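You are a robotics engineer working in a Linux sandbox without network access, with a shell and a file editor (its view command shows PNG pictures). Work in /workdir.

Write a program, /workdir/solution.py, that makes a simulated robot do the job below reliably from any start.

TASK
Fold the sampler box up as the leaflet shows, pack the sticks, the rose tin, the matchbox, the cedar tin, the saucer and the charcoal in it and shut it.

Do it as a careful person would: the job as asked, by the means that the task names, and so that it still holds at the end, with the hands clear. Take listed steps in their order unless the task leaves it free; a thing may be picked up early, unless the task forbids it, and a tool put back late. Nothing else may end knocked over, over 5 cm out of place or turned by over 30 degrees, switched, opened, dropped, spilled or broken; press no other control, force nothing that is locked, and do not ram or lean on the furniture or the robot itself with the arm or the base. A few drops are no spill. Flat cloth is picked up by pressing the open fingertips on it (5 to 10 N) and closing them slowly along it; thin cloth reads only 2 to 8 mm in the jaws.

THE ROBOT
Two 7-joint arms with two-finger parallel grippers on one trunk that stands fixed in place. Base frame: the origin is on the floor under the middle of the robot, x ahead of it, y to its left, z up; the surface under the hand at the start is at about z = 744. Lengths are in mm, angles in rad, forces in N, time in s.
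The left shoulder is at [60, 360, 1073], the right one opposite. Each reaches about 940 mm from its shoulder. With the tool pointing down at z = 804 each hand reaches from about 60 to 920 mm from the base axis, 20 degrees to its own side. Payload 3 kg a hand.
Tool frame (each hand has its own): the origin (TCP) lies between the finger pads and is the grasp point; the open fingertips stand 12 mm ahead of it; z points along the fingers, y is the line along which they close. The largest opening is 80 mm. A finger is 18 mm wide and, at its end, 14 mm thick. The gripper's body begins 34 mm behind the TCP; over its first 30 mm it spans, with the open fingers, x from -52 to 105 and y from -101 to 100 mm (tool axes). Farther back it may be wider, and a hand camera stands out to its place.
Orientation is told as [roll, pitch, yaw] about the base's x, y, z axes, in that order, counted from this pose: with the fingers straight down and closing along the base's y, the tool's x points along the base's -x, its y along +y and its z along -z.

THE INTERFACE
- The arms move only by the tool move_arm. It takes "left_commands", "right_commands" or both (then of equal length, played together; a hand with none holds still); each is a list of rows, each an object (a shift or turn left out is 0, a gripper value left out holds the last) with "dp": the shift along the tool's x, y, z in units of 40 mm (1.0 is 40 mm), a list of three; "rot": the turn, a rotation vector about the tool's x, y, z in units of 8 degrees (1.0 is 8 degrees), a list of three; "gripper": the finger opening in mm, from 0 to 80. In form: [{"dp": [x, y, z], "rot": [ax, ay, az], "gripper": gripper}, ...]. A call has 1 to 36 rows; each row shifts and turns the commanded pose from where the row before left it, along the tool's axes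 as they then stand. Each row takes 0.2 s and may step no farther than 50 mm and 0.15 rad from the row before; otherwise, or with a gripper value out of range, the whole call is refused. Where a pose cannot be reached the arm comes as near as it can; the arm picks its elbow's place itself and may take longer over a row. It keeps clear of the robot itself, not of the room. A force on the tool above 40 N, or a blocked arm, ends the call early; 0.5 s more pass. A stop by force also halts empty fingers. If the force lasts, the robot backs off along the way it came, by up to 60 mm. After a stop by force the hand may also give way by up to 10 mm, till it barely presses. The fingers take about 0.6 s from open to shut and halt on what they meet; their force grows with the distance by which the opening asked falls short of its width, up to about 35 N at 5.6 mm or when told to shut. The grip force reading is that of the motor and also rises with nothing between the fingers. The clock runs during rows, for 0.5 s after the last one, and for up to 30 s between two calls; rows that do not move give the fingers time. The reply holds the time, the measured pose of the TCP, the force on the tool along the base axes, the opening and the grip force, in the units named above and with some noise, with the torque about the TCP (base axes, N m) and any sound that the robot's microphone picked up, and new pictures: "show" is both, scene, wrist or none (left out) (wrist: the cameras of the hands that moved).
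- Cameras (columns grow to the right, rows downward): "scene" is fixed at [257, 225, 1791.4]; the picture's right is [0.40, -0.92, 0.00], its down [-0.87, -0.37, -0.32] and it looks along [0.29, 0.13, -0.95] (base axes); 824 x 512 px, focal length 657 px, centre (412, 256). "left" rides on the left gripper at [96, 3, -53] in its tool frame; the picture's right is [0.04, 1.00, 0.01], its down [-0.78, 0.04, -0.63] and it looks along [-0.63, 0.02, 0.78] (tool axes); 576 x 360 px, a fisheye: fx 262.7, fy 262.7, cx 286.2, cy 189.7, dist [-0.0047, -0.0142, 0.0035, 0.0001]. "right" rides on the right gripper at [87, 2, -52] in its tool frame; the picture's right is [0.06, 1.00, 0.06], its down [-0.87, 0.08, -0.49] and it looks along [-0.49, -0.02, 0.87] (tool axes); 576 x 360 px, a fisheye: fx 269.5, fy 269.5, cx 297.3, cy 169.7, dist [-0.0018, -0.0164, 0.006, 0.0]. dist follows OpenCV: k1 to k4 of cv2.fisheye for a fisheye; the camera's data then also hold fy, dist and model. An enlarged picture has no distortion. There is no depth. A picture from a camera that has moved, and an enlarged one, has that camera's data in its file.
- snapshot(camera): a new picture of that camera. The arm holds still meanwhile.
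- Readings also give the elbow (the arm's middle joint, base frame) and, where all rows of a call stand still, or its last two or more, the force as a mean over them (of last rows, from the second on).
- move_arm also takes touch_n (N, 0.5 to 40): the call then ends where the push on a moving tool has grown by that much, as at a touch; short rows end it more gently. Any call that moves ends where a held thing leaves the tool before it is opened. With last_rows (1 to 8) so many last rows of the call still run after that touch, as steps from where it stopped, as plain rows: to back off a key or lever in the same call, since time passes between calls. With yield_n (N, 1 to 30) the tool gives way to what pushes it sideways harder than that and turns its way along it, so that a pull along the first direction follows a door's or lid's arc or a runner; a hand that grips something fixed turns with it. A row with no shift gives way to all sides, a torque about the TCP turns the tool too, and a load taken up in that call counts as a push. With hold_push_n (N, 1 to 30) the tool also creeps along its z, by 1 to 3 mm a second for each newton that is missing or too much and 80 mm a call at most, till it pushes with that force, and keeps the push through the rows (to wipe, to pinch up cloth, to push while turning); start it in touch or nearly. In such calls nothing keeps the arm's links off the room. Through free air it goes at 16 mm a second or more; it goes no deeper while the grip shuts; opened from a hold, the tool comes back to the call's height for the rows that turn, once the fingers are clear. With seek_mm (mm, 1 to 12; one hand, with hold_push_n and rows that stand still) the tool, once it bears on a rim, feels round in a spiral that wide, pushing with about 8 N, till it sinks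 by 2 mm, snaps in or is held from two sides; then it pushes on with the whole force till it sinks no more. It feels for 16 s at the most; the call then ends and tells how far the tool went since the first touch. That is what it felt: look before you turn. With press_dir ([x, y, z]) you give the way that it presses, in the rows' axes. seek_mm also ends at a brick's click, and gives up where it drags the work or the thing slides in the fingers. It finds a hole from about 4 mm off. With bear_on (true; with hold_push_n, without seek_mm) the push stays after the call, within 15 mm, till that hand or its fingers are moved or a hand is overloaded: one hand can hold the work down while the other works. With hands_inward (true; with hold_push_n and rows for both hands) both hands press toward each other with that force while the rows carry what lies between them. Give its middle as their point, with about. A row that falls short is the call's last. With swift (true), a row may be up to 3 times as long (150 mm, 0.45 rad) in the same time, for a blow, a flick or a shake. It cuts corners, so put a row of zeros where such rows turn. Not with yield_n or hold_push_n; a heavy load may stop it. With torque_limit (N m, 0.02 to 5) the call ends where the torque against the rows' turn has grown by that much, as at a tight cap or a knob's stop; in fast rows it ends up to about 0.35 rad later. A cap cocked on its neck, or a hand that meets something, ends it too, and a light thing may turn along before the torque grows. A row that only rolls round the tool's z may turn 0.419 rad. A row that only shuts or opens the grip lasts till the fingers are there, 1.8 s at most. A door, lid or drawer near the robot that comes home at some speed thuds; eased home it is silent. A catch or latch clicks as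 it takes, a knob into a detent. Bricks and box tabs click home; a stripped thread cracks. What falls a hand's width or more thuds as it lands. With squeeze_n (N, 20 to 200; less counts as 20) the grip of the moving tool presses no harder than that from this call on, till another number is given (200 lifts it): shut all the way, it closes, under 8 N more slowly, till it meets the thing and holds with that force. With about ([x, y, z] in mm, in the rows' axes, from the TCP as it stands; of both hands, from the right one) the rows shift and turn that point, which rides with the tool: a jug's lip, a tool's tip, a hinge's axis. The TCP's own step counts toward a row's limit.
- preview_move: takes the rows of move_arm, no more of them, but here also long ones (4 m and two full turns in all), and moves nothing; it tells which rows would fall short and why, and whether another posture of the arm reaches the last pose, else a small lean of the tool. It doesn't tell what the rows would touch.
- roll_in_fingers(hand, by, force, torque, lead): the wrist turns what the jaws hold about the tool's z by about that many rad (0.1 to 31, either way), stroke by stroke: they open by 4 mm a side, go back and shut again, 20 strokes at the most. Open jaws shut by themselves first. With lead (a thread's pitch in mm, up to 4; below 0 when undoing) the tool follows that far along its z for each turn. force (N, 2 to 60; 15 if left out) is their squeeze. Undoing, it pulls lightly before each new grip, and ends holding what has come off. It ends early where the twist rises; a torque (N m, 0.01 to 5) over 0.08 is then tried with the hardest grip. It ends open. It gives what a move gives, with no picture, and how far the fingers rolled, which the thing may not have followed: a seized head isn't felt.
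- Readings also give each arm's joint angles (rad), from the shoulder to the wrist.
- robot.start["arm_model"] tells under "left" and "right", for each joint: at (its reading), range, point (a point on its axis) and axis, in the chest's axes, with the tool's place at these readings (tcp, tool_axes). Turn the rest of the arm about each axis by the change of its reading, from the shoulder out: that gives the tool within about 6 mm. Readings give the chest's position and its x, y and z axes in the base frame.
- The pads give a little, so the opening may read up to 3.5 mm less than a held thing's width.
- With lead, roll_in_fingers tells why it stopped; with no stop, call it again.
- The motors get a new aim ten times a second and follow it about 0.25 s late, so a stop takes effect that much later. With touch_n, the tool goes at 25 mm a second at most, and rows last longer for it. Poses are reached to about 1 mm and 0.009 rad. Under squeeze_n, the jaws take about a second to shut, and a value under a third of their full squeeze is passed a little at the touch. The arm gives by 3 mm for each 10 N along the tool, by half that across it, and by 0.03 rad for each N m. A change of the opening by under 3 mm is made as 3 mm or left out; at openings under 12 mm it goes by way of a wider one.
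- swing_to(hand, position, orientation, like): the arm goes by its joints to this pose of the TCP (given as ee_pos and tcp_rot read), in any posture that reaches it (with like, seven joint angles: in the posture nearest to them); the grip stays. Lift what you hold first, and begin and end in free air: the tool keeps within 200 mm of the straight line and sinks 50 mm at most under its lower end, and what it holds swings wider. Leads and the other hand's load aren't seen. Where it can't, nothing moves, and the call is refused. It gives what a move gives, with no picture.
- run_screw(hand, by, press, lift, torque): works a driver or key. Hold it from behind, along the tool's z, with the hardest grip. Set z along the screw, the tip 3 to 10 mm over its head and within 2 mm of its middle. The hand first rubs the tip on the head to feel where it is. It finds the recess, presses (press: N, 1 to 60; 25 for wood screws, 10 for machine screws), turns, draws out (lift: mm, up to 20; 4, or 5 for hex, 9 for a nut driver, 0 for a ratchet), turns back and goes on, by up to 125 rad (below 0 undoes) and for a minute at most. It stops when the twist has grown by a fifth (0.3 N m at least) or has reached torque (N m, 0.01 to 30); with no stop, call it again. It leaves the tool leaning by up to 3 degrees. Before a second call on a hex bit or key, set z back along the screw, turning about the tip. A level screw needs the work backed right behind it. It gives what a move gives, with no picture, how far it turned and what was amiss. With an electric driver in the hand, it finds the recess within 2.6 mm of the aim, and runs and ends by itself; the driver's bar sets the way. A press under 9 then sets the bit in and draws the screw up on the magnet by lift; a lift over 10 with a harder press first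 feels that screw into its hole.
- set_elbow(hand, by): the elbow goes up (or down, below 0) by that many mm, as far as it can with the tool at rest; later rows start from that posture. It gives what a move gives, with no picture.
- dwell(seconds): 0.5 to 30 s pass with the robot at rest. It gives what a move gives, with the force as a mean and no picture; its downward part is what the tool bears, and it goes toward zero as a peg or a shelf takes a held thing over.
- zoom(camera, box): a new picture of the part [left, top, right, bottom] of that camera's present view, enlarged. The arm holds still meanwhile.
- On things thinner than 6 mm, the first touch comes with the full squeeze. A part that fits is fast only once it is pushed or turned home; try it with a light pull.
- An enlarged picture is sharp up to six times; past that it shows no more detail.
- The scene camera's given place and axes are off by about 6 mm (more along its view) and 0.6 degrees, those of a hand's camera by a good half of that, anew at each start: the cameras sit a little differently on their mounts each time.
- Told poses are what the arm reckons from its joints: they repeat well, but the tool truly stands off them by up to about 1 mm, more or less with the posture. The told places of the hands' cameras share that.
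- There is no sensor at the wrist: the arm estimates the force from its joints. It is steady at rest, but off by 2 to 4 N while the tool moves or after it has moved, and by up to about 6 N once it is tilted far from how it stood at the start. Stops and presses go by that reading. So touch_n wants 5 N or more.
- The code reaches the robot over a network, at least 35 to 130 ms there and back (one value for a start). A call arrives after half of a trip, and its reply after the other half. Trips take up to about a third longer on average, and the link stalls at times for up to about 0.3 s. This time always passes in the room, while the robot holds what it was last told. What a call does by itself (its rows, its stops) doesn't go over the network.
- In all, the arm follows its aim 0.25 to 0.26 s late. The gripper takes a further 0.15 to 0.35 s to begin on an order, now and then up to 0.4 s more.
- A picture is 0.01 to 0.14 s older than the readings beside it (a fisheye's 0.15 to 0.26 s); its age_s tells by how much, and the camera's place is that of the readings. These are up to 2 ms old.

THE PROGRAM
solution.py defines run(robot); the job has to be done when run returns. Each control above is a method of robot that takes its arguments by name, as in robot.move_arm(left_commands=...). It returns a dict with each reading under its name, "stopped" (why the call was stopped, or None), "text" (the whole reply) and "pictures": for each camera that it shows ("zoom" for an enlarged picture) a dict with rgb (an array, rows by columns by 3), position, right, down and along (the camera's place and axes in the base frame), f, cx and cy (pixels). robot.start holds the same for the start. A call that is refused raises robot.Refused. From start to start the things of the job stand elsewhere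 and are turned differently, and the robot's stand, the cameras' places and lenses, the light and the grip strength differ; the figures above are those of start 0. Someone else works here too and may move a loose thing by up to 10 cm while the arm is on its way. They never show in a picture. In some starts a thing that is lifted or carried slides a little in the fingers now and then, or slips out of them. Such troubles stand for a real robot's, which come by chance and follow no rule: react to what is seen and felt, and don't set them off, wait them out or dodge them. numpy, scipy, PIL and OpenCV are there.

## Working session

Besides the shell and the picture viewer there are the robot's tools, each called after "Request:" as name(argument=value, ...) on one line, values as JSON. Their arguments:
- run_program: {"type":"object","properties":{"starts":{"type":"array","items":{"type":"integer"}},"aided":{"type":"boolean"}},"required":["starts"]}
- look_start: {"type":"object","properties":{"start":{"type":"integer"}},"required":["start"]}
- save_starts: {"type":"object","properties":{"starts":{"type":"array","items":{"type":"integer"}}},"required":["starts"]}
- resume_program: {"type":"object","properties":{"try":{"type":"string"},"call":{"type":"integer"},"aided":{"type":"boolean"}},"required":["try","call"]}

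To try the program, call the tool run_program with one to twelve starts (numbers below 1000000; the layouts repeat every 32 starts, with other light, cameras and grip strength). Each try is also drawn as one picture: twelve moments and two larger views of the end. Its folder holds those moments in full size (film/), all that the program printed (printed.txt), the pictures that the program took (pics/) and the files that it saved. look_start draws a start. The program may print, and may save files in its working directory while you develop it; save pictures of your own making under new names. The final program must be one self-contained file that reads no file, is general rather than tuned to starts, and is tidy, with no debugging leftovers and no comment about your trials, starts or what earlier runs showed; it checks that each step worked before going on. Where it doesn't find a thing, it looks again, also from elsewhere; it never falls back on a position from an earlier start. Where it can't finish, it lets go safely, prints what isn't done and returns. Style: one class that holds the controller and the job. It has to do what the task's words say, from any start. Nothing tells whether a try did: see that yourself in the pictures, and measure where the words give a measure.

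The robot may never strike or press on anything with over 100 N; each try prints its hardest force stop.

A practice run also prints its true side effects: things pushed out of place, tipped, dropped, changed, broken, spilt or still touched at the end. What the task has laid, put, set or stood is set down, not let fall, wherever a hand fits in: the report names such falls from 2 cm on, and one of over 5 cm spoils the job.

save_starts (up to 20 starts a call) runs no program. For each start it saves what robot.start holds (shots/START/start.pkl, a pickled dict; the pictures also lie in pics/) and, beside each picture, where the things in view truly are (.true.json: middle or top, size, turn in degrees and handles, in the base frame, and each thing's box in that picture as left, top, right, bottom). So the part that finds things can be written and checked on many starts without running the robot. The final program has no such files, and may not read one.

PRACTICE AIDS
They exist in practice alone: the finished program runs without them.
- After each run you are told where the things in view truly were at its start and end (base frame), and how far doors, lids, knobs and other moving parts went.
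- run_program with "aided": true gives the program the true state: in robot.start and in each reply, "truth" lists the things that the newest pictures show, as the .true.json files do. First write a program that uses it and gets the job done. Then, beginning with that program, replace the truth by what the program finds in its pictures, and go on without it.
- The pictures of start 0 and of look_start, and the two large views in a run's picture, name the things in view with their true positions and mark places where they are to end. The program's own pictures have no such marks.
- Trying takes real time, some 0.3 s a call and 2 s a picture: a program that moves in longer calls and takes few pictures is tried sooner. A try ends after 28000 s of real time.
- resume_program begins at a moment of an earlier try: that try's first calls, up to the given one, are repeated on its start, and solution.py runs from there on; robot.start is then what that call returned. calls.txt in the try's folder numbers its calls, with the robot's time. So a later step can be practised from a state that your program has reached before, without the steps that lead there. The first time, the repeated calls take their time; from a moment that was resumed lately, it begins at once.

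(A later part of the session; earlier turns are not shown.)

```bash
cd /workdir && cat src/f_fold.py src/h_main.py; cat dev/hook.py dev/build dev/lg
```

```text
    # ----- Folding ----------------------------------------------------------------------------

    def near_hold(self, angle, pitch=0, rise=0, radius=40, grip=None):
        """The right hand on the near side, which stands at `angle`; pitch lifts the lid's end."""
        foot = vec(0, -191, 0)
        point = vec(-86.5 - radius * cos(angle), -20, 1.5 + radius * sin(angle))
        return self.pose(foot + rx(pitch) @ (point - foot) + vec(0, 0, rise),
                         rx(pitch) @ ry(angle - 90) @ rz(90), (0, 0, 0), grip)

    def far_hold(self, angle=90, pitch=0, rise=0, grip=None):
        """The left hand on the far side; a pitch below zero lifts the front end."""
        foot = vec(0, 86.5, 0)
        point = vec(86.5 + 40 * cos(angle), 65, 1.5 + 40 * sin(angle))
        return self.pose(foot + rx(pitch) @ (point - foot) + vec(0, 0, rise),
                         rx(pitch) @ ry(90 - angle) @ rx(-12) @ rz(-90), (0, 0, 0), grip)

    def front_hold(self, pitch=0, rise=0, grip=None):
        """The right hand on the finished front wall; pitch lifts the lid's end."""
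        foot = vec(0, -88, 0)
        return self.pose(foot + rx(pitch) @ (vec(0, -83.2, 26) - foot) + vec(0, 0, rise),
                         rx(pitch) @ rz(180), grip=grip)

    def squared(self, depth):
        """The box's place when it lies square to the table's edge and this far behind it."""
        x, y, _ = self.to_base((0, 0, 0)) + rz(self.edge[1])[:, 0] * (depth - self.from_edge())
        return dict(x=x, y=y, yaw=self.edge[1])

    def roomy_depth(self, hand, point, deepest):
        """How far behind the table's edge the box has to lie for this point to be well clear of the shoulder."""
        shoulder = self.to_box(self.arms[hand]['point'][0])[:2] - point
        return float(np.clip(self.from_edge() + shoulder[0] + math.sqrt(max(385 ** 2 - shoulder[1] ** 2, 0)), 95, deepest))

    def overhang_place(self):
        """The nearest place, by drawing only, at which the near side stands out over the table's edge."""
        front, rear = self.from_edge((0, -167, 0)), self.from_edge((0, 320, 0))
        share = (167 - 20) / 487
        skew = self.box['yaw'] - self.edge[1]
        for _ in range(3):
            goal = (116 - 9 * abs(math.tan(math.radians(skew)))) * cos(skew)
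            if self.from_edge((0, -20, 0)) < goal + 3:
                return None
            if front < goal:
                ends = front, front + (goal - front) / share
            else:
                ends = (goal - share * min(rear, goal)) / (1 - share), min(rear, goal)
            skew = math.degrees(math.asin((ends[0] - ends[1]) / 487))
        yaw = self.edge[1] + skew
        x, y, _ = self.to_base((0, -167, 0)) + rz(self.edge[1])[:, 0] * (ends[0] - front) + 167 * rz(yaw)[:, 1]
        return dict(x=x, y=y, yaw=yaw)

    def draw_to_edge(self):
        """Draws the blank by its two ends till a finger can get under the near side."""
        def pusher(hand, gap, z, lean):
            if hand == 'left':
                return self.pose((76.5 + gap, 319, z), ry(-lean), (9, 0, TIP), 0)
            return self.pose((84 + gap, -167, z), ry(-lean) @ rz(180), (-9, 0, TIP), 0)

        for _ in range(3):
            goal = self.overhang_place()
            if goal is None:
                return
            lean = {hand: self.lean_to_reach(hand, lambda lean: pusher(hand, 5, 0, lean), least)
                    for hand, least in zip(HANDS, (3, 26))}
            for hand in HANDS:
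                self.travel(hand, pusher(hand, 5, 60, lean[hand]), pusher(hand, 5, 0, lean[hand]), pusher(hand, -70, 0, lean[hand]))
            for gap, z, stride in ((5, 15, 20), (5, 0.4, 3), (0, 0.4, 3)):
                self.move(*[[pusher(hand, gap, z, lean[hand])] for hand in HANDS], stride=stride)
            self.box.update(goal)
            self.move(*[[pusher(hand, 0, 0.4, lean[hand])] for hand in HANDS], stride=5, hold=1)
            self.move(*[[pusher(hand, 4, 8, lean[hand]), pusher(hand, 4, 110, lean[hand])] for hand in HANDS], hold=1)
            self.look(*HANDS)
        raise Setback('the blank does not come to the edge of the table')

    def raise_near_side(self):
        """Lifts the near side from below, creases it and takes it in the right hand."""
        def holder(z):
            return self.pose((45, 68, z), rx(-15) @ rz(-90), grip=70)

        def lifter(x, z, lean=20, y=-20):
            return self.pose((x, y, z), ry(-lean) @ rz(90), (0, 30, TIP), 60)

        arc = [lifter(-79.2 - 49 * cos(a), -9 + 49 * sin(a) - a / 10) for a in (0, 8, 16, 24, 32, 40, 50, 60, 70)]
        over = [lifter(-86.5 - 40 * cos(a) + 2.5 * sin(a), 1.5 + 38 * sin(a) + 2.5 * cos(a)) for a in (88, 105, 118, 130)]
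        self.travel('left', holder(70), holder(-4))
        self.go('left', holder(12), stride=25)
        self.travel('right', lifter(-142, 60, y=-90), lifter(-142, 10), lifter(-142, -9), arc[-1], over[-1], self.near_hold(66))
        self.go('right', lifter(-142, 10), stride=25)
        self.move([holder(-5)], [lifter(-142, -9)], stride=1.5, hold=1)
        self.go('right', *arc, stride=8, hold=1)
        self.look(*HANDS, expect={'near side': 65})
        self.go('right', *over, stride=6, hold=1)
        self.look(*HANDS, expect={'near side': 128})
        self.go('right', self.near_hold(68), stride=10)
        self.grip('right', 0)
        self.go('left', holder(30), self.pose((60, 200, 110), rx(-15) @ rz(-90)))
        self.box.update(self.squared(95))
        self.go('right', self.near_hold(70, rise=1), self.near_hold(70), stride=8, twist=2, hold=1)
        self.look(*HANDS, expect={'near side': 70})

    def raise_far_side(self):
        """Tilts the far side off the table, hooks it up, creases it and takes it in the left hand."""
        def hook(x, z, lean):
            return self.pose((x, 50, z), ry(lean) @ rx(-8) @ rz(-90), (0, 40, TIP), 80)

        over = [hook(86.5 + 40 * cos(a) - 2.5 * sin(a), 1.5 + 40 * sin(a) + 2.5 * cos(a), 10) for a in (105, 118, 130)]
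        self.travel('left', hook(143, 70, 16), hook(143, 3, 16), hook(114, 16, -9), over[-1], self.far_hold())
        self.go('right', self.near_hold(66, 6, 4))
        self.go('left', hook(143, 16, 16), stride=15)
        self.go('left', hook(143, 3, 16), hook(128, 3, 16), stride=4)
        self.move([hook(126, 3, 8), hook(124, 3, 0), hook(120, 10, -5), hook(114, 16, -9)],
                  [self.near_hold(72, 3, 2)] + [self.near_hold(76)] * 3, stride=8)
        self.move([hook(102, 26, 0), hook(86, 32, 10)], [self.near_hold(73), self.near_hold(70)], stride=8, hold=1)
        self.look(*HANDS, expect={'far side': 88})
        self.go('left', *over, stride=6, hold=1)
        self.look(*HANDS, expect={'far side': 128})
        self.go('left', self.far_hold(85), stride=15)
        self.grip('left', 0)
        self.grip('right', 30)
        self.go('right', self.near_hold(70, radius=80), self.pose((-60, -130, 110), rz(90)))
        self.box.update(self.squared(self.roomy_depth('right', (-100, -122), 120)))
        self.go('left', self.far_hold(), self.far_hold(rise=-2), stride=8, twist=3, hold=1)
        self.look(*HANDS, expect={'near side': 62, 'far side': 90})

    def sweep_ear(self, hand, sign, stroke, height=20):
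        """Pushes an ear round with the shut fingers; the stroke is given for the far back ear."""
        end = 1 if hand == 'left' else -1

        def pusher(x, y, z):
            def leaning(lean):
                return self.pose((sign * x, end * y, z), ry(-lean) @ rx(-15 * end) @ rz(-90 * end), grip=0)
            return leaning(self.lean_to_reach(hand, leaning))

        sweep = [pusher(x, y, height) for x, y in stroke]
        self.travel(hand, pusher(*stroke[0], 80), *sweep, height=90)
        self.go(hand, pusher(*stroke[0], 65), hold=2)
        self.go(hand, sweep[0], stride=20)
        self.go(hand, *sweep[1:], pusher(*stroke[-1], 80), stride=12, hold=1)

    def fold_front_ears(self):
        """Turns both front ears in; the near one less, as its side still leans out."""
        self.sweep_ear('right', -1, [(136, 122), (86, 118), (61, 100), (59, 78), (61, 100), (76, 135)], 28)
        self.sweep_ear('right', 1, EAR_STROKE)
        self.look(*HANDS, expect={'near front ear': 62, 'far front ear': 82})

    def roll_front_wall(self):
        """Raises the front wall and rolls the inner wall over both ears, leaving the jaws astride it."""
        def lifter(y, z):
            return self.pose((20, y, z), rx(15) @ rz(90), (-9, 0, TIP), 10)

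        def roller(x, y, z, lean):
            return self.pose((x, y, z), ry(-lean) @ rz(90), (-9, -40, TIP), 80)

        def turner(yaw, lean):
            return self.pose((0, -62, 35), rz(yaw - 90) @ ry(lean) @ rz(90), (0, -47, TIP))

        def fork(z, opening):
            return self.pose((0, -66, z), rz(180), (0, -opening / 2, TIP), opening)

        turning = [turner(yaw, 15) for yaw in range(90, 166, 15)] + [turner(180, 0)]
        self.travel('right', lifter(-200, 70), lifter(-200, 6), lifter(-60, 72), roller(-46, -58, 65, 24),
                    roller(-7, -54, 35, 0), *turning, fork(20, 24), height=90)
        self.move([self.far_hold(83, pitch=-4.5)], [lifter(-200, 70)])
        self.go('right', lifter(-200, 15), stride=15)
        self.go('right', lifter(-200, 6), lifter(-185, 6), stride=4)
        self.move([self.far_hold(83, rise=-2)], [lifter(-180, 12)], stride=4)
        self.go('right', *[lifter(*point) for point in ((-176, 25), (-168, 40), (-157, 50), (-135, 64), (-110, 76), (-90, 84))],
                stride=10)
        self.go('left', self.far_hold(rise=-2), hold=1)
        self.look(*HANDS, expect={'front wall': 85, 'wall top': 6, 'inner wall': 5, 'near front ear': 86, 'far front ear': 89})
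        self.go('right', lifter(-75, 82), lifter(-60, 72), stride=10)
        self.jaws['right'] = 80
        self.go('right', roller(-46, -58, 70, 0), roller(-46, -58, 68, 12), roller(-46, -58, 65, 24), stride=10)
        self.go('right', roller(-10, -58, 65, 22), stride=8)
        self.go('right', roller(-7, -50, 54, 12), roller(-7, -52, 44, 4), roller(-7, -54, 35, 0), stride=4, hold=1)
        self.go('right', *[turner(yaw, 15) for yaw in range(90, 166, 15)], turner(180, 0), hold=1)
        self.look(*HANDS, expect={'front wall': 90, 'wall top': 97, 'inner wall': 33, 'near side': 90})
        self.grip('left', 30)
        self.go('right', *[fork(35, opening) for opening in range(75, 23, -5)], fork(20, 24), stride=3)
        self.go('left', self.far_hold(rise=60), self.pose((20, 170, 120), rx(-12) @ rz(-90)))

    def lock_front_wall(self):
        """Squeezes the doubled wall together and presses on it, so that its tabs click into their slots."""
        def astride(z, grip=None):
            return self.pose((0, -83, z), rz(180), grip=grip)

        self.go('right', self.pose((0, -80, 18), rz(180)), stride=3)
        self.grip('right', 0, hold=5)
        self.grip('right', 30)
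        self.look(*HANDS, expect={'wall top': 88, 'inner wall': 92})
        self.go('right', astride(7), stride=3)
        self.grip('right', 0, hold=5)
        self.grip('right', 30)
        self.go('right', astride(70), astride(60, 0), hold=2)
        self.go('right', astride(46), stride=2, hold=2)
        self.go('right', astride(100, 30), hold=1)
        self.look(*HANDS, expect={'wall top': 90, 'inner wall': 90})

    def fold_back_ears(self):
        self.travel('right', self.front_hold(rise=70), self.front_hold(), self.front_hold(10), height=100)
        self.go('right', self.front_hold(rise=40, grip=30), self.front_hold(), stride=15)
        self.grip('right', 0)
        self.shift_tray(self.roomy_depth('left', (-116, 123), 175))
        self.sweep_ear('left', -1, EAR_STROKE)
        self.shift_tray(95)
        self.sweep_ear('left', 1, EAR_STROKE)
        self.look('left', expect={'near back ear': 85, 'far back ear': 85})

    def shift_tray(self, depth):
        """Slides the tray, which the right hand holds, square to the table's edge and this far behind it."""
        self.go('right', self.front_hold(), stride=3)
        self.box.update(self.squared(depth))
        self.go('right', self.front_hold(), stride=10, twist=2)
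        self.go('right', self.front_hold(rise=-5), stride=3, hold=1)

    def raise_back_wall(self):
        """Stands the back wall and the lid up to crease them, then lays the lid back on the table."""
        def lifter(y, z, lean=35):
            return self.pose((0, y, z), rx(-lean) @ rz(-90), (-9, 0, -6), 0)

        def on_arc(angle):
            return lifter(86.5 + 250 * cos(angle), 1.5 + 250 * sin(angle))

        self.travel('left', lifter(365, 120), lifter(365, 62), on_arc(45), on_arc(92), lifter(98, 70, 42), lifter(330, 120))
        self.go('right', self.front_hold(10))
        self.go('left', lifter(365, 62), lifter(328, 62), stride=10)
        self.move([on_arc(16)], [self.front_hold(rise=-2)], twist=3.5)
        self.go('left', *[on_arc(angle) for angle in (25, 35, 45, 55, 65, 75, 85, 92)], stride=25)
        self.go('left', lifter(92, 160, 42), lifter(99, 65, 42), stride=15, hold=1)
        self.look(*HANDS, expect={'back wall': 88, 'lid': 14})
        self.go('left', lifter(200, 90, 42), lifter(320, 130), self.pose((0, 300, 250), rz(-90)), stride=25, hold=1)
        self.look(*HANDS, expect={'back wall': 42, 'lid': 12})

    def lay_lid_flat(self):
        def presser(share, along=195):
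            wall, lid = share * self.box['back wall'], share * (self.box['back wall'] + self.box['lid'])
            point = (0, 86.5 + 49 * cos(wall) + along * cos(lid), 3 + 49 * sin(wall) + along * sin(lid))
            return self.pose(point, rz(-90), (9, 0, TIP), 60)

        arc = [presser(share) for share in np.linspace(1.15, 0.04, 10)]
        self.travel('left', *arc, presser(0, 10))
        self.go('left', *arc, stride=15)
        self.go('left', presser(0), stride=3, hold=1)
        self.go('left', *arc[:2:-1], hold=1)
        self.look(*HANDS, expect={'back wall': 15, 'lid': -3})
        self.go('left', self.pose((0, 160, 120), rx(-10) @ rz(-90)), self.pose((0, 145, 25), rx(-10) @ rz(-90)), stride=25)
        self.go('left', self.pose((0, 147, 0), rx(-10) @ rz(-90)), stride=3, hold=2)
        self.go('left', self.pose((0, 240, 130), rz(-90)), hold=1)
        self.look('left', expect={'back wall': 4, 'lid': 3})

    def stand_up(self, name, right_over):
        """Hooks a wing or the flap up with one finger while the other holds the lid down.

        Creased right over, it springs back to upright; else it is left leaning outward.
        """
        _, hinge, outward, _ = PANELS[name]
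        hinge, outward = vec(hinge[0], hinge[1] or 228, 0), vec(*outward, 0)
        yaw = 0 if name == 'flap' else -90
        sign = round(outward @ rz(yaw)[:, 1])

        def fork(out, z, lean, opening=80, finger=-1):
            return self.pose(hinge + out * outward + vec(0, 0, z), turn(np.cross((0, 0, 1), outward), lean) @ rz(yaw),
                             (0, finger * sign * opening / 2, TIP), opening)

        self.travel('left', fork(-24, 150, 18), fork(-52, 35, 18), fork(-55, 3, -25, 36), fork(-25, 0, 3, 36, 1))
        position, axes = panel_frames(self.box)['lid']
        height = self.to_box(position + axes @ (hinge + 40 * outward))[2]
        self.move([fork(-24, 120, 18)], [self.front_hold(float(np.clip(8 - height / 6, 0, 8)))], hold=1)
        self.go('left', fork(-24, 35, 18), stride=20)
        self.go('left', fork(-52, 35, 18), stride=6)
        self.go('right', self.front_hold(rise=-8), stride=3)
        self.go('left', fork(-52, 20, 9), fork(-53, 4, 0), fork(-54, -1, -8), stride=4, hold=1)
        self.look('left', expect={name: 50, 'back wall': 0, 'lid': 0})
        closing = ((68, -15), (57, -22), (46, -25), (36, -25)) if right_over else ((68, -13), (56, -19), (48, -23))
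        for opening, lean in closing:
            self.go('left', fork(-55 if right_over else -53, -3 - 14 * sin(lean), lean, opening), stride=2, twist=2)
        if right_over:
            self.go('left', fork(-56, 3, -15, 36), fork(-59, 3, -5, 36), fork(-25, -2, 3, 36, 1), stride=3, twist=4, hold=1)
            self.look('left', expect={name: 170})
            self.go('left', fork(-20, 20, 0, 36, 1), fork(8, 35, 0, 36, 1), fork(8, 120, 0, 36, 1), stride=20, hold=1)
        else:
            self.look('left', expect={name: 109})
            self.go('left', fork(-53, 4, -8), fork(-53, 120, 0), stride=20, hold=1)
        self.look('left', expect={name: 90 if right_over else 56, 'back wall': 2, 'lid': 3})

    def fold_far_wing(self):
        self.stand_up('far wing', True)

    def fold_near_wing(self):
        self.shift_tray(self.roomy_depth('left', (-75, 228), 185))
        self.look('left')
        self.stand_up('near wing', True)

    def fold_flap(self):
        self.stand_up('flap', False)

    def steps(self):
        return [self.survey, self.draw_to_edge, self.raise_near_side, self.raise_far_side, self.fold_front_ears,
                self.roll_front_wall, self.lock_front_wall, self.fold_back_ears, self.raise_back_wall,
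                self.lay_lid_flat, self.fold_far_wing, self.fold_near_wing, self.fold_flap]


def run(robot):
    for step in BoxJob(robot).steps():
        step()


# ---- dev only ----
import pickle, time, traceback, sys
np.set_printoptions(suppress=True, precision=1, linewidth=200)
STATE=None; STOP=None
TN={'near side':'left side','far side':'right side','near front ear':'left front ear','far front ear':'right front ear','near back ear':'left back ear','far back ear':'right back ear','near wing':'left lid wing','far wing':'right lid wing','flap':'lid flap'}
SH={n:''.join(w[0] for w in n.split()).upper() if ' ' in n else n for n in HINGES}; SH['far wing']='FWg'; SH['near wing']='NWg'
f1=lambda v:'['+' '.join('%.1f'%x for x in v)+']'
f0=lambda v:'['+' '.join('%.0f'%x for x in v)+']'
class Counted:
    def __init__(s,robot,n): s._r=robot; s.n=n; s.start=robot.start; s.Refused=robot.Refused; s.truth={}; s.seen=set(); s.take(robot.start); s.log=open('log.txt','w')
    def p(s,*a): print(*a,file=s.log,flush=True)
    def take(s,r):
        for t in r.get('truth') or []: s.truth[t['name']]=t; s.seen.add(t['name'])
    def __getattr__(s,k):
        f=getattr(s._r,k)
        def g(**kw):
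            s.n+=1
            try: r=f(**kw)
            except s.Refused as e: s.p('  ! refused',k,str(e)[:200]); raise
            s.take(r)
            if k in ('move_arm','swing_to'):
                extra=[l for l in r['text'].split('\n') if not l.startswith(('time','left_','right_','chest','left joints','right joints','stops so far','stopped in'))]
                if extra: s.p('  ! #%d'%s.n,str(extra)[:260])
            return r
        return g
class Dev(BoxJob):
    def p(s,*a): s.robot.p(*a)
    def where(s):
        f=sys._getframe(2)
        while f.f_code.co_name in ('go','grip','move','travel'): f=f.f_back
        return '%s:%d'%(f.f_code.co_name[:14],f.f_lineno-f.f_code.co_firstlineno)
    def hand(s,h):
        p,R=s.measured(h); return '%s%s F%s w%.1f'%(h[0],f0(s.to_box(p+R[:,2]*12)),f0(rz(-s.box['yaw'])@s.force(h)),s.opening(h))
    def move(s,left=(),right=(),**k):
        try: return super().move(left,right,**k)
        finally: s.p('    m #%d'%s.robot.n,s.where(),*[s.hand(h) for h,w in zip(HANDS,(left,right)) if w or np.linalg.norm(s.force(h))>7],'c%.0f'%clearance(*[balls(s.arms[h],s.joints(h)[None]) for h in HANDS])[0])
    def travel(s,h,*a,**k):
        super().travel(h,*a,**k); s.p('    m #%d travel'%s.robot.n,s.hand(h),f1(s.reading[h+'_joint angles']),f0(s.reading[h+'_elbow']))
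    def view(s,name,picture=None):
        v=super().view(name,picture); s.robot.views=getattr(s.robot,'__dict__').get('views',[])+[v]; return v
    def report(s,tag,extra=''):
        T=s.robot.truth; seen=s.robot.seen; o=[]
        if 'sampler box' in seen:
            t=T['sampler box']; o.append('err%s y%.1f'%(f1(s.to_box(vec(*t['centre']))-(0,0,1.5)),t['yaw']-s.box['yaw'])+(' TILT%d'%t['tilt'] if t['tilt'] else ''))
        for n in HINGES:
            k='sampler box '+TN.get(n,n); t=T[k]['now'] if k in seen else None
            if abs(s.box[n])>2.5 or (t and abs(t)>2.5): o.append('%s=%.0f'%(SH[n],s.box[n])+('' if t is not None and abs(t-s.box[n])<1.6 else '?' if t is None else '(%.0f)'%t))
        s.p('  L #%d'%s.robot.n,tag,extra,*o)
        V=s.robot.__dict__.get('views',[]); ims=[]
        for v in V:
            cam=corrected(v,s.errors[v['name']]); im=v['rgb'].copy(); ids,px,nr,kind=expected_edges(cam,s.box,v['blockers']); off=seek_edges(v,px,nr,kind,np.full(len(px),4.))
            for p,o_ in zip(px,off): cv2.circle(im,tuple(np.int32(p*16).tolist()),14,(0,255,0) if abs(o_)<3 else (0,80,255),-1,shift=4)
            cv2.putText(im,'%d %s'%(s.robot.n,tag),(4,14),0,.5,(255,255,0),1); ims.append(cv2.resize(im,(576,360)))
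        if ims: cv2.imwrite('fit%03d.jpg'%s.robot.n,np.hstack(ims[-4:])[:,:,::-1])
        if V: pickle.dump(dict(views=[{k:x for k,x in v.items() if k not in ('materials','brightness')} for v in V],box=s.box,before=getattr(s,'before',None),errors=s.errors,edge=s.edge,truth={k:T[k] for k in seen}),open('look%03d.pkl'%s.robot.n,'wb'))
        s.robot.views=[]; s.robot.seen=set()
    def look(s,*hands,**k):
        s.robot.seen=set(); s.robot.views=[]; b=dict(s.box); s.before=(b,k); r=super().look(*hands,**k)
        s.report(s.where(),'%.2f mv%s'%(r,f0([*(rz(-b['yaw'])@vec(s.box['x']-b['x'],s.box['y']-b['y'],0))[:2],s.box['yaw']-b['yaw']]))); return r
    def survey(s):
        super().survey(); s.report('survey','edge %.0f skew %.1f camL %s camR %s'%(s.from_edge(),s.box['yaw']-s.edge[1],f1(s.errors['left']),f1(s.errors['right'])))
def run(robot):
    st=pickle.loads(STATE) if STATE else None
    robot=Counted(robot,st['n'] if st else 0); states={}
    if st: job=Dev.__new__(Dev); job.__dict__.update(st['job']); job.robot=robot; job.reading=robot.start
    else: job=Dev(robot)
    t0=time.time()
    try:
        for k,step in enumerate(job.steps()):
            if st and step.__name__!=st['next'] and not states: continue
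            if k and (states or not st): job.reading=robot.dwell(seconds=0.5)
            states[robot.n]=pickle.dumps(dict(n=robot.n,next=step.__name__,job={a:b for a,b in job.__dict__.items() if a not in ('robot','reading')}))
            robot.p('==',step.__name__,'MARK',robot.n,'%.0fs'%(time.time()-t0))
            if step.__name__==STOP: break
            step()
        else:
            job.reading=robot.dwell(seconds=0.5); robot.p('== END MARK',robot.n,'%.0fs'%(time.time()-t0))
            states[robot.n]=pickle.dumps(dict(n=robot.n,next=None,job={a:b for a,b in job.__dict__.items() if a not in ('robot','reading')}))
    except Exception as e:
        robot.p('!! FAIL',repr(e),[(f.name,f.lineno) for f in traceback.extract_tb(e.__traceback__)[1:]])
        for h in HANDS: robot.p('  ! q',h,job.reading[h+'_joint angles'])
        robot.views=[]; robot.seen=set(); [job.view(n) for n in (*HANDS,'scene')]; job.report('fail')
    finally: pickle.dump(states,open('states.pkl','wb'))
#!/bin/bash
# build [final] | build [TRY CALL [NEXTSTEP]] ; env STOP=step, X=extra.py
cd /workdir
if [ "$1" = final ]; then cat src/*.py > solution.py; else cat src/*.py dev/hook.py $X > solution.py
[ -n "$STOP" ] && echo "STOP='$STOP'" >> solution.py
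[ -n "$2" ] && python3 -c "
import pickle
s=pickle.loads(pickle.load(open('runs/$1/states.pkl','rb'))[$2])
if '$3': s['next']='$3'
print('STATE=',repr(pickle.dumps(s)))" >> solution.py; fi
python3 -m py_compile solution.py
#!/bin/bash
# lg [N last runs] : short logs ; env M=1 shows moves, FROM=step, T=tail lines
cd /workdir; for D in $(ls -d runs/* | tail -${1:-1}); do echo "#### $D"; sed -n "/${FROM:-==}/,\$p" $D/log.txt | ( [ -n "$M" ] && cat || grep -v '^    m' ) | cut -c1-${CUT:-230} | tail -${T:-200}; tail -3 $D/printed.txt | cut -c1-200; done
```

```bash
cd /workdir && cat dev/lid2.py dev/lid3.py; cat dev/load.py dev/t_dry.py dev/pack.py
```

```text
def main(d,robot):
    H=lambda y,z,l=42:d.pose((0,y,z),rx(l)@rz(90),(9,0,12))
    d.go('right',H(-84,90),grip=60); d.go('right',H(-84,56),step=15); d.go('right',H(-84,47),step=2,hold=1)
    P=lambda y,z,l,w=80:d.pose((0,y,z),rx(-l),(0,w/2,12))
    A=lambda a,r,l:P(86.5+r*cs(a)[0],1.5+r*cs(a)[1],l)
    C=lambda b,f,s,l,w=80,n=1.5:P(86.5+49*cs(b)[0]+s*cs(f)[0]+n*cs(f)[1],1.5+49*cs(b)[1]+s*cs(f)[1]-n*cs(f)[0],l,w)
    def F(b,f,l,w,s=176,n=-15,o=14): return d.pose((0,86.5+49*cs(b)[0]+s*cs(f)[0]+n*cs(f)[1],1.5+49*cs(b)[1]+s*cs(f)[1]-n*cs(f)[0]),rx(-l),(0,-w/2-o,12))+(w,)
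    d.go('left',P(365,120,25,14),grip=14); d.go('left',F(1,5,25,14,s=205),step=20)
    d.go('left',F(1,5,25,14),step=8); d.rep('touch','l'); d.snap('left')
    d.go('left',F(8,14,30,14),F(20,30,35,14),F(36,50,35,25),step=30); d.snap('left')
    d.go('left',F(52,70,35,40),F(68,90,38,50,o=11),F(82,110,40,60,o=5),step=30); d.snap('left')
    d.go('left',C(89,125,122,42,64)+(64,),C(90,140,122,42)+(80,),step=15); d.snap('left')
    def G(f,s=70,back=88):
        y,z=86.5+s*cs(f)[0]+1.5*cs(f)[1],50.5+s*cs(f)[1]-1.5*cs(f)[0]
        return d.pose((0,y,z),rx(-math.degrees(math.acos((back-y)/80))),(0,-40,12))
    d.go('left',C(90,140,60,41),C(90,140,5,40),step=15); d.snap('left'); d.go('left',G(142,72,93),step=8); d.snap('left'); d.zoom((0,0,50),160); d.mark('slid')
    U=lambda y,z,l=42:d.pose((0,y,z),rx(l)@rz(90),(-9,0,12))
    d.go('right',H(-86,54),step=2); d.go('right',H(-110,60),U(-135,90)); d.snap('left')
    d.go('left',G(150,72,90),G(159,71,88),step=8); d.snap('left'); d.snap('right')
    d.go('right',U(-100,90),U(-84,80),U(-71,76),step=5,hold=1); d.rep('in'); d.snap('left'); d.snap('right'); d.zoom((0,0,50),160)
    for f,y,z in ((163,-72,67),(167,-73.5,66),(171,-77,66)):
        d.path(left=[G(f)],right=[U(y,z)],step=3); d.rep('f'); d.snap('left')
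    d.go('right',U(-120,80),U(-200,150)); d.snap('left')
    d.go('left',G(176,70,92),G(183,70,94),step=2,hold=1); d.rep('down','l'); d.snap('left'); d.mark('down')
    d.go('left',G(172,70,96),step=3,hold=1); d.snap('left')
    d.go('left',P(130,120,25),step=10); d.snap('left'); d.take(robot.dwell(seconds=30)); d.go('left',P(200,160,20)); d.snap('left'); d.zoom((0,0,50),160)
def main(d,robot):
    H=lambda y,z,l=42:d.pose((0,y,z),rx(l)@rz(90),(9,0,12))
    P=lambda y,z,l,w=80:d.pose((0,y,z),rx(-l),(0,w/2,12))
    def G(f,s=70,back=88):
        y,z=86.5+s*cs(f)[0],50.5+s*cs(f)[1]
        return d.pose((0,y,z),rx(-math.degrees(math.acos((back-y)/80))),(0,-40,12))
    U=lambda y,z,l=42:d.pose((0,y,z),rx(l)@rz(90),(-9,0,12))
    K=lambda f,a,o=0,r=20:U(86.5+163.8*cs(f)[0]+r*cs(f+a)[0]+o*cs(f+a)[1],50.5+163.8*cs(f)[1]+r*cs(f+a)[1]-o*cs(f+a)[0])
    d.go('right',H(-86,54),step=2); d.go('right',H(-110,60),U(-140,90))
    d.go('left',G(150,72,90),G(159,71,87),step=8); d.snap('left'); d.go('right',U(-125,120),K(159,56,20)); d.snap('right')
    d.go('right',K(159,56,2),K(159,80),K(159,107,-3),step=5,hold=1); d.rep('in'); d.snap('left'); d.snap('right')
    for f,g in ((163,163),(167,167),(173,167)):
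        d.path(left=[G(f,70,87)],right=[K(g,107-2*(f-g),-3)],step=3); d.rep('f'); d.snap('left')
    d.go('right',U(-120,80),U(-200,150)); d.snap('left'); d.mark('in')
    d.go('left',G(176,70,90),G(185,70,92),step=2,hold=1); d.rep('down','l'); d.snap('left'); d.mark('down')
    d.go('left',G(172,70,96),step=3,hold=1); d.snap('left')
    d.go('left',P(130,120,25),step=10); d.snap('left'); d.take(robot.dwell(seconds=30)); d.go('left',P(200,160,20)); d.snap('left'); d.take(robot.dwell(seconds=30)); d.zoom((0,0,50),160)
import glob, pickle, json, time, sys, os
_s=''.join(open(_f).read() for _f in sorted(glob.glob('/workdir/src/*.py'))); open('/tmp/all.py','w').write(_s); exec(compile(_s,'/tmp/all.py','exec'))
np.set_printoptions(suppress=True, precision=1, linewidth=200)
def shot(n):
    st=pickle.load(open(f'/workdir/shots/{n}/start.pkl','rb')); T={}
    for c in ('scene','left','right'):
        for t in json.load(open(f'/workdir/shots/{n}/pics/000_{c}.true.json'))['things']: T[t['name']]=t
    return st,T
def loadpic(f):
    c=json.load(open(f[:-4]+'.json')); c={k:(np.array(v) if isinstance(v,list) else v) for k,v in c.items()}; c['rgb']=cv2.imread(f)[:,:,::-1].copy(); return c
def truebox(T):
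    b=T['sampler box']; return flat_box(b['centre'][0],b['centre'][1],(b['centre'][2]-1.5+b['foot_top_z'][0]+b['foot_top_z'][1]-3)/3,b['yaw'])
def tile(ims,cols,out='/workdir/out/a.png',W=None):
    if W: ims=[cv2.resize(i,(W,int(i.shape[0]*W/i.shape[1])),interpolation=cv2.INTER_AREA) for i in ims]
    H=max(i.shape[0] for i in ims); Wd=max(i.shape[1] for i in ims); o=[]
    for i in ims:
        c=np.zeros((H,Wd,3),np.uint8); c[:i.shape[0],:i.shape[1]]=i; o.append(c)
    while len(o)%cols: o.append(o[0]*0)
    cv2.imwrite(out,np.vstack([np.hstack(o[i:i+cols]) for i in range(0,len(o),cols)])[:,:,::-1])
def mkview(c,name,box,blockers=()):
    white=palette_of(c,box,list(blockers),[vec(0,.03),vec(.12,.28)])
    return dict(c,name=name,materials=materials(c['rgb'],white),brightness=c['rgb'][...,1:].astype(np.float32).mean(2),blockers=list(blockers))
def draw(view,box,err,k=2):
    cam=corrected(view,err); im=cv2.resize(view['rgb'],None,fx=k,fy=k,interpolation=cv2.INTER_CUBIC)
    ids,px,nr,kind=expected_edges(cam,box,view['blockers']); off=seek_edges(view,px,nr,kind,np.full(len(px),3.))
    for p,o,q in zip(px,off,kind): cv2.circle(im,tuple(np.int32(((p+.5)*k-.5)*16).tolist()),24,((0,255,0) if not q else (0,255,255)) if abs(o)<2 else (0,0,255),-1,shift=4)
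    return im
# kinematic dry run of the job on all layouts
from load import *
import traceback
ED=pickle.load(open('/workdir/dev/edges.pkl','rb'))
class Fake:
    class Refused(Exception): pass
    def __init__(s,st):
        s.start=st; s.A={h:arm_of(st,h) for h in HANDS}; s.q={h:s.A[h]['at'][None].copy() for h in HANDS}; s.w={h:80 for h in HANDS}
        s.cmd={h:tuple(x[0] for x in forward(s.A[h],s.q[h])[:2]) for h in HANDS}; s.worst={}; s.tag=''; s.t=0
    def note(s,k,v):
        if v<s.worst.get((s.tag,k),1e9): s.worst[s.tag,k]=v
    def check(s):
        B={h:balls(s.A[h],s.q[h]) for h in HANDS}; s.note('clear',clearance(B['left'],B['right'])[0]-40)
        for h in HANDS:
            q=s.q[h][0]; s.note('lim'+h[0],(np.minimum(q-s.A[h]['range'][:,0],s.A[h]['range'][:,1]-q).min()-.1)*100)
            p,R=s.cmd[h]; C=np.array([(x,y,z) for x,y,z in ((30,100,-34),(-30,100,-34),(30,-100,-34),(-30,-100,-34),(-52,0,-36),(112,0,-48),(0,100,-100),(0,-100,-100))])@R.T+p
            X=(C-s.e[0])@rz(s.e[1])[:,0]; Y=(C-s.e[0])@rz(s.e[1])[:,1]; Z=C[:,2]-s.e[0][2]
            s.note('leaf'+h[0],np.where((Y>-260)&(Z<270),(316+.65*Z-X)*.84-5,99).min()); s.note('plat'+h[0],np.hypot(np.maximum(C[:,0]-165,0),np.maximum(C[:,2]-740,0)).min()-10)
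    def reply(s,stopped=None):
        r=dict(stopped=stopped,text='')
        for h in HANDS:
            p,R=(x[0] for x in forward(s.A[h],s.q[h])[:2])
            r.update({h+'_ee_pos':p,h+'_tcp_rot':Rotation.from_matrix(R@DOWN).as_euler('xyz'),h+'_wrist_force':(0,0,0),h+'_grip_width':s.w[h],h+'_joint angles':s.q[h][0]})
        return r
    def move_arm(s,**k):
        rows={h:k[h+'_commands'] for h in HANDS if h+'_commands' in k}; s.t+=.6
        for rr in zip(*rows.values()):
            s.t+=.2
            for h,r in zip(rows,rr):
                p,R=s.cmd[h]; s.cmd[h]=(p+R@vec(*r['dp'])*40,R@rotation(np.radians(vec(*r['rot'])*8))); s.w[h]=r['gripper']
                q,m=solve(s.A[h],s.q[h],s.cmd[h],3); s.note('jump'+h[0],(.6-abs(q-s.q[h]).max())*100); s.q[h]=q
            s.check()
        return s.reply()
    def swing_to(s,hand,position,orientation,like):
        s.q[hand]=np.array([like]); s.cmd[hand]=(vec(*position),Rotation.from_euler('xyz',orientation).as_matrix()@DOWN); s.check(); s.t+=2; return s.reply()
    def dwell(s,seconds): return s.reply()
_gp=good_postures; _cf=comfort; LAST={}
def comfort(arm,joints,other):
    _,_,pt,J=forward(arm,joints); e=pt[:,3]-arm['point'][0]
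    LAST['t'].append(np.array([np.minimum(joints-arm['range'][:,0],arm['range'][:,1]-joints).min(1),np.linalg.svd(J,compute_uv=False)[:,-1],clearance(balls(arm,joints),other) if other else 99+0*e[:,0],pt[:,3,1],e[:,2],LAST['m'][:len(e)]*-1 if len(LAST['m'])==len(e) else 0*e[:,0]])); LAST['q']=joints
    c=_cf(arm,joints,other); LAST['c'].append(c+100*LAST['t'][-1][5]); return c
_so=solve
def solve(*a): r=_so(*a); LAST['m']=r[1]; return r
def good_postures(arm,now,poses,*a):
    LAST.update(t=[],c=[]); r=_gp(arm,now,poses,*a)
    if not r:
        if not LAST['t']: print('   no IK, spare',[round(spare_reach(arm,p)) for p in poses])
        else: c=np.array(LAST['c']); k=c.min(0).argmax(); print('   lim,sv,clear,ey,ez,miss',np.array(LAST['t'])[:,:,k].min(0).round(3).tolist(),'at',c[:,k].argmin(),'of',len(c),LAST['q'][k],[round(spare_reach(arm,p)) for p in poses])
    return r
import load; load.comfort=comfort; load.solve=solve; load.good_postures=good_postures
class Dry(BoxJob):
    def look(s,*h,expect=None,**k): s.box.update(expect or {}); return 1
def dry(n):
    st,T=shot(n); f=Fake(st); j=Dry(f); j.box=truebox(T); j.edge=f.e=(ED[n][0]+7*rz(ED[n][1])[:,0],ED[n][1]); o=[]
    for h,y,sg in (('left',200,-1),('right',-130,1)): j.travel(h,j.within_reach(h,j.pose((0,y,100),rz(sg*90))))
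    for step in j.steps()[1:]:
        f.tag=step.__name__
        try: step()
        except Setback as e: o.append('FAIL %s %s %s'%(f.tag,e,[x.lineno for x in traceback.extract_tb(e.__traceback__)[1:3]])); break
    return '%d %.0fs '%(n,f.t)+' '.join(o+['%s:%s%.0f'%(a[-9:],b,v) for (a,b),v in f.worst.items() if v<0])
if __name__=='__main__':
    from multiprocessing import Pool
    for l in Pool(2).imap(dry,[int(a) for a in sys.argv[1:]] or range(32)): print(l,flush=True)
import numpy as np, sys, time
from scipy.optimize import minimize
# name, half length (across the jaws' x), half width (closing), round
IT=[('sticks',57.5,13,0),('rose',24,24,1),('match',26.5,18,0),('cedar',24,24,1),('saucer',24,24,1),('char',26,17,0)]
def rect(c,a,hl,hw):
    u=np.array([np.cos(a),np.sin(a)]); v=np.array([-u[1],u[0]]); return ('r',c,u,v,hl,hw)
def ext(s,d): return s[4]*abs(s[2]@d)+s[5]*abs(s[3]@d) if s[0]=='r' else s[2]
def dist(a,b):
    if a[0]=='c' and b[0]=='c': return np.hypot(*(a[1]-b[1]))-a[2]-b[2]
    if a[0]=='c': a,b=b,a
    d=b[1]-a[1]
    if b[0]=='c':
        q=np.array([abs(d@a[2])-a[4],abs(d@a[3])-a[5]]); return np.hypot(*np.maximum(q,0))+min(q.max(),0)-b[2]
    return max(abs(d@n)-ext(a,n)-ext(b,n) for n in (a[2],a[3],b[2],b[3]))
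EX,EY=np.eye(2)
def cons(x,order):
    g=[];S=[]
    for i in order:
        n,hl,hw,r=IT[i]; c=x[3*i:3*i+2]; a=x[3*i+2]/30
        s=('c',c,hl) if r else rect(c,a,hl,hw); v=np.array([-np.sin(a),np.cos(a)])
        g+=[79-c[0]-ext(s,EX),79+c[0]-ext(s,EX),77-c[1]-ext(s,EY),c[1]+70-ext(s,EY)]
        F=[rect(c+k*v*(hw+9.5),a,9,7) for k in (-1,1)]
        for k in (-1,1):
            f=rect(c+k*v*(hw+15.5),a,10,13); g+=[87-abs(f[1][0])-ext(f,EX),f[1][1]+80-ext(f,EY)]
            g+=[dist(f,rect(np.array([m*60,95.]),0,35,13))+2 for m in (-1,1)]
        for o in S: g+=[dist(s,o)]+[dist(f,o)+2 for f in F]
        S.append(s)
    return np.array(g)-x[-1]
rng=np.random.default_rng(int(sys.argv[1])); best=-9; t=time.time(); order=list(range(6))
while time.time()-t<240:
    x=np.r_[np.c_[rng.uniform(-50,50,(6,2)),rng.uniform(0,94,6)].ravel(),-5]
    x[:3]=[(0,55,0),(0,-40,0),(0,0,0),(0,0,47),(45,0,47)][rng.integers(5)]
    r=minimize(lambda x:-x[-1],x,jac=lambda x:-np.eye(19)[-1],constraints=dict(type='ineq',fun=cons,args=(order,)),method='SLSQP',options=dict(maxiter=70))
    m=cons(r.x,order).min()+r.x[-1]
    if m>best-0.3: best=max(best,m); print('%.1f'%m,[(IT[i][0],round(r.x[3*i]),round(r.x[3*i+1]),round(np.degrees(r.x[3*i+2]/30)%180)) for i in order],flush=True)
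```

```bash
cd /workdir && dev/build && wc -l solution.py && ls runs | tail -3
```

```text
1133 solution.py
062_start31
063_start14
063_start3
```

Request:
run_program(starts=[14,3], aided=true)

```text
start 14: the program ran to its end; ended at 112 s after 74 calls; force stops 0; side effects: none; picture: runs/064_start14/film.png
truly, at the start (base frame, mm): sampler box middle [650.0, 23.0, 739.0], turned 9.0 degrees; sticks middle [615.0, -324.0, 747.0], turned 104.0 degrees; sampler box inside top [649.0, 25.0, 740.0], turned 9.0 degrees; rose tin middle [762.0, -265.0, 748.0], turned 24.0 degrees; matchbox middle [750.0, -364.0, 745.0], turned 101.0 degrees; cedar tin middle [850.0, -270.0, 748.0], turned 123.0 degrees; saucer middle [553.0, -238.0, 746.0], turned -167.0 degrees; charcoal middle [625.0, -203.0, 747.0], turned -168.0 degrees; sampler box left back ear middle [523.0, 116.0, 739.0], turned to 0.0 degrees (shut 90.0, open 0.0); sampler box left side middle [540.0, 6.0, 739.0], turned to 0.0 degrees (shut 90.0, open 0.0); sampler box left lid wing middle [516.0, 226.0, 739.0], turned to 0.0 degrees (shut 90.0, open 0.0); sampler box back wall middle [633.0, 133.0, 739.0], turned to -0.0 degrees (shut 90.0, open 0.0); sampler box left front ear middle [557.0, -105.0, 739.0], turned to -0.0 degrees (shut 90.0, open 0.0); sampler box lid middle [616.0, 238.0, 739.0], turned to 0.0 degrees (shut 90.0, open 0.0); sampler box front wall middle [667.0, -87.0, 739.0], turned to -0.0 degrees (shut 90.0, open 0.0); sampler box wall top middle [671.0, -114.0, 739.0], turned to -0.0 degrees (shut 90.0, open 0.0)
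truly, at the end (base frame, mm): sampler box middle [577.0, 19.0, 739.0], turned 2.0 degrees; sticks middle [615.0, -324.0, 747.0], turned 104.0 degrees; sampler box inside top [577.0, 21.0, 740.0], turned 2.0 degrees; rose tin middle [762.0, -265.0, 748.0], turned 24.0 degrees; matchbox middle [750.0, -364.0, 745.0], turned 101.0 degrees; cedar tin middle [850.0, -270.0, 748.0], turned 123.0 degrees; saucer middle [553.0, -238.0, 746.0], turned -167.0 degrees; charcoal middle [625.0, -203.0, 747.0], turned -168.0 degrees; sampler box left side middle [481.0, 15.0, 762.0], turned to 66.7 degrees (shut 90.0, open 0.0); sampler box right back ear middle [683.0, 134.0, 742.0], turned to 1.1 degrees (shut 90.0, open 0.0); sampler box right side middle [688.0, 24.0, 742.0], turned to 6.4 degrees (shut 90.0, open 0.0); sampler box left front ear middle [485.0, -97.0, 761.0], turned to 0.0 degrees (shut 90.0, open 0.0); sampler box back wall middle [573.0, 130.0, 739.0], turned to -0.0 degrees (shut 90.0, open 0.0); sampler box left back ear middle [477.0, 126.0, 761.0], turned to 0.6 degrees (shut 90.0, open 0.0); sampler box front wall middle [582.0, -92.0, 739.0], turned to 0.1 degrees (shut 90.0, open 0.0); sampler box right lid wing middle [669.0, 244.0, 739.0], turned to 0.1 degrees (shut 90.0, open 0.0)
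truly, parts that move: sampler box left back ear turns from 90 (shut) to 0 (open) degrees: 0 at the start, 0 to 1.4 on the way, 0.6 at the end; sampler box left side turns from 90 (shut) to 0 (open) degrees: 0 at the start, 0 to 128.4 on the way, 66.7 at the end; sampler box left lid wing turns from 90 (shut) to 0 (open) degrees: 0 at the start, 0 to 0 on the way, 0 at the end; sampler box back wall turns from 90 (shut) to 0 (open) degrees: -0 at the start, -1.9 to 0.4 on the way, -0 at the end; sampler box left front ear turns from 90 (shut) to 0 (open) degrees: -0 at the start, -0 to -0 on the way, 0 at the end; sampler box lid turns from 90 (shut) to 0 (open) degrees: 0 at the start, 0 to 0 on the way, 0 at the end; sampler box front wall turns from 90 (shut) to 0 (open) degrees: -0 at the start, -0 to 0.2 on the way, 0.1 at the end; sampler box wall top turns from 90 (shut) to 0 (open) degrees: -0 at the start, -0 to -0 on the way, -0 at the end

start 3: the program ran to its end; ended at 194 s after 127 calls; force stops 1, the hardest at 66 N; side effects: sampler inner is still touched; picture: runs/064_start3/film.png
truly, at the start (base frame, mm): sampler box middle [411.0, 17.0, 733.0], turned -2.0 degrees; sticks middle [441.0, -325.0, 741.0], turned -124.0 degrees; sampler box inside top [411.0, 19.0, 734.0], turned -2.0 degrees; rose tin middle [621.0, -443.0, 742.0], turned -10.0 degrees; matchbox middle [635.0, -351.0, 739.0], turned 47.0 degrees; cedar tin middle [318.0, -318.0, 742.0], turned 91.0 degrees; saucer middle [295.0, -252.0, 740.0], turned 175.0 degrees; charcoal middle [549.0, -322.0, 741.0], turned -64.0 degrees; box leaflet middle [688.0, -54.0, 864.0], turned -98.0 degrees; sampler box right front ear middle [518.0, -100.0, 733.0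], turned to -0.0 degrees (shut 90.0, open 0.0); sampler box front wall middle [407.0, -94.0, 733.0], turned to -0.0 degrees (shut 90.0, open 0.0); sampler box right side middle [522.0, 13.0, 733.0], turned to 0.0 degrees (shut 90.0, open 0.0); sampler box wall top middle [406.0, -122.0, 733.0], turned to -0.0 degrees (shut 90.0, open 0.0); sampler box inner wall middle [405.0, -150.0, 733.0], turned to -0.0 degrees (shut 90.0, open 0.0); sampler box left front ear middle [296.0, -91.0, 733.0], turned to -0.0 degrees (shut 90.0, open 0.0); sampler box right back ear middle [526.0, 123.0, 733.0], turned to 0.0 degrees (shut 90.0, open 0.0)
truly, at the end (base frame, mm): sampler box middle [404.0, -2.0, 733.0], turned -6.0 degrees; sticks middle [441.0, -325.0, 741.0], turned -124.0 degrees; sampler box inside top [404.0, 0.0, 735.0], turned -6.0 degrees; rose tin middle [621.0, -443.0, 742.0], turned -10.0 degrees; cedar tin middle [318.0, -318.0, 742.0], turned 91.0 degrees; saucer middle [295.0, -252.0, 740.0], turned 175.0 degrees; charcoal middle [549.0, -322.0, 741.0], turned -64.0 degrees; sampler box inner wall middle [394.0, -99.0, 789.0], turned to 44.9 degrees (shut 90.0, open 0.0); sampler box wall top middle [392.0, -120.0, 773.0], turned to 54.9 degrees (shut 90.0, open 0.0); sampler box front wall middle [393.0, -104.0, 751.0], turned to 48.0 degrees (shut 90.0, open 0.0); sampler box right front ear middle [463.0, -97.0, 766.0], turned to 80.3 degrees (shut 90.0, open 0.0); sampler box right side middle [499.0, -12.0, 756.0], turned to 68.8 degrees (shut 90.0, open 0.0); sampler box lid middle [427.0, 214.0, 733.0], turned to 0.0 degrees (shut 90.0, open 0.0); sampler box left side middle [312.0, 8.0, 757.0], turned to 74.8 degrees (shut 90.0, open 0.0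); sampler box back wall middle [416.0, 109.0, 733.0], turned to -0.1 degrees (shut 90.0, open 0.0); sampler box right back ear middle [510.0, 98.0, 756.0], turned to 0.5 degrees (shut 90.0, open 0.0)
truly, parts that move: sampler box right front ear turns from 90 (shut) to 0 (open) degrees: -0 at the start, -0 to 93.9 on the way, 80.3 at the end; sampler box front wall turns from 90 (shut) to 0 (open) degrees: -0 at the start, -0 to 90.8 on the way, 48 at the end; sampler box right side turns from 90 (shut) to 0 (open) degrees: 0 at the start, 0 to 129.3 on the way, 68.8 at the end; sampler box wall top turns from 90 (shut) to 0 (open) degrees: -0 at the start, -0.1 to 98.4 on the way, 54.9 at the end; sampler box inner wall turns from 90 (shut) to 0 (open) degrees: -0 at the start, -0 to 94.1 on the way, 44.9 at the end; sampler box left front ear turns from 90 (shut) to 0 (open) degrees: -0 at the start, -0 to 109.6 on the way, 74.2 at the end; sampler box right back ear turns from 90 (shut) to 0 (open) degrees: 0 at the start, 0 to 1.3 on the way, 0.5 at the end; sampler box left lid wing turns from 90 (shut) to 0 (open) degrees: 0 at the start, 0 to 0 on the way, 0 at the end
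```

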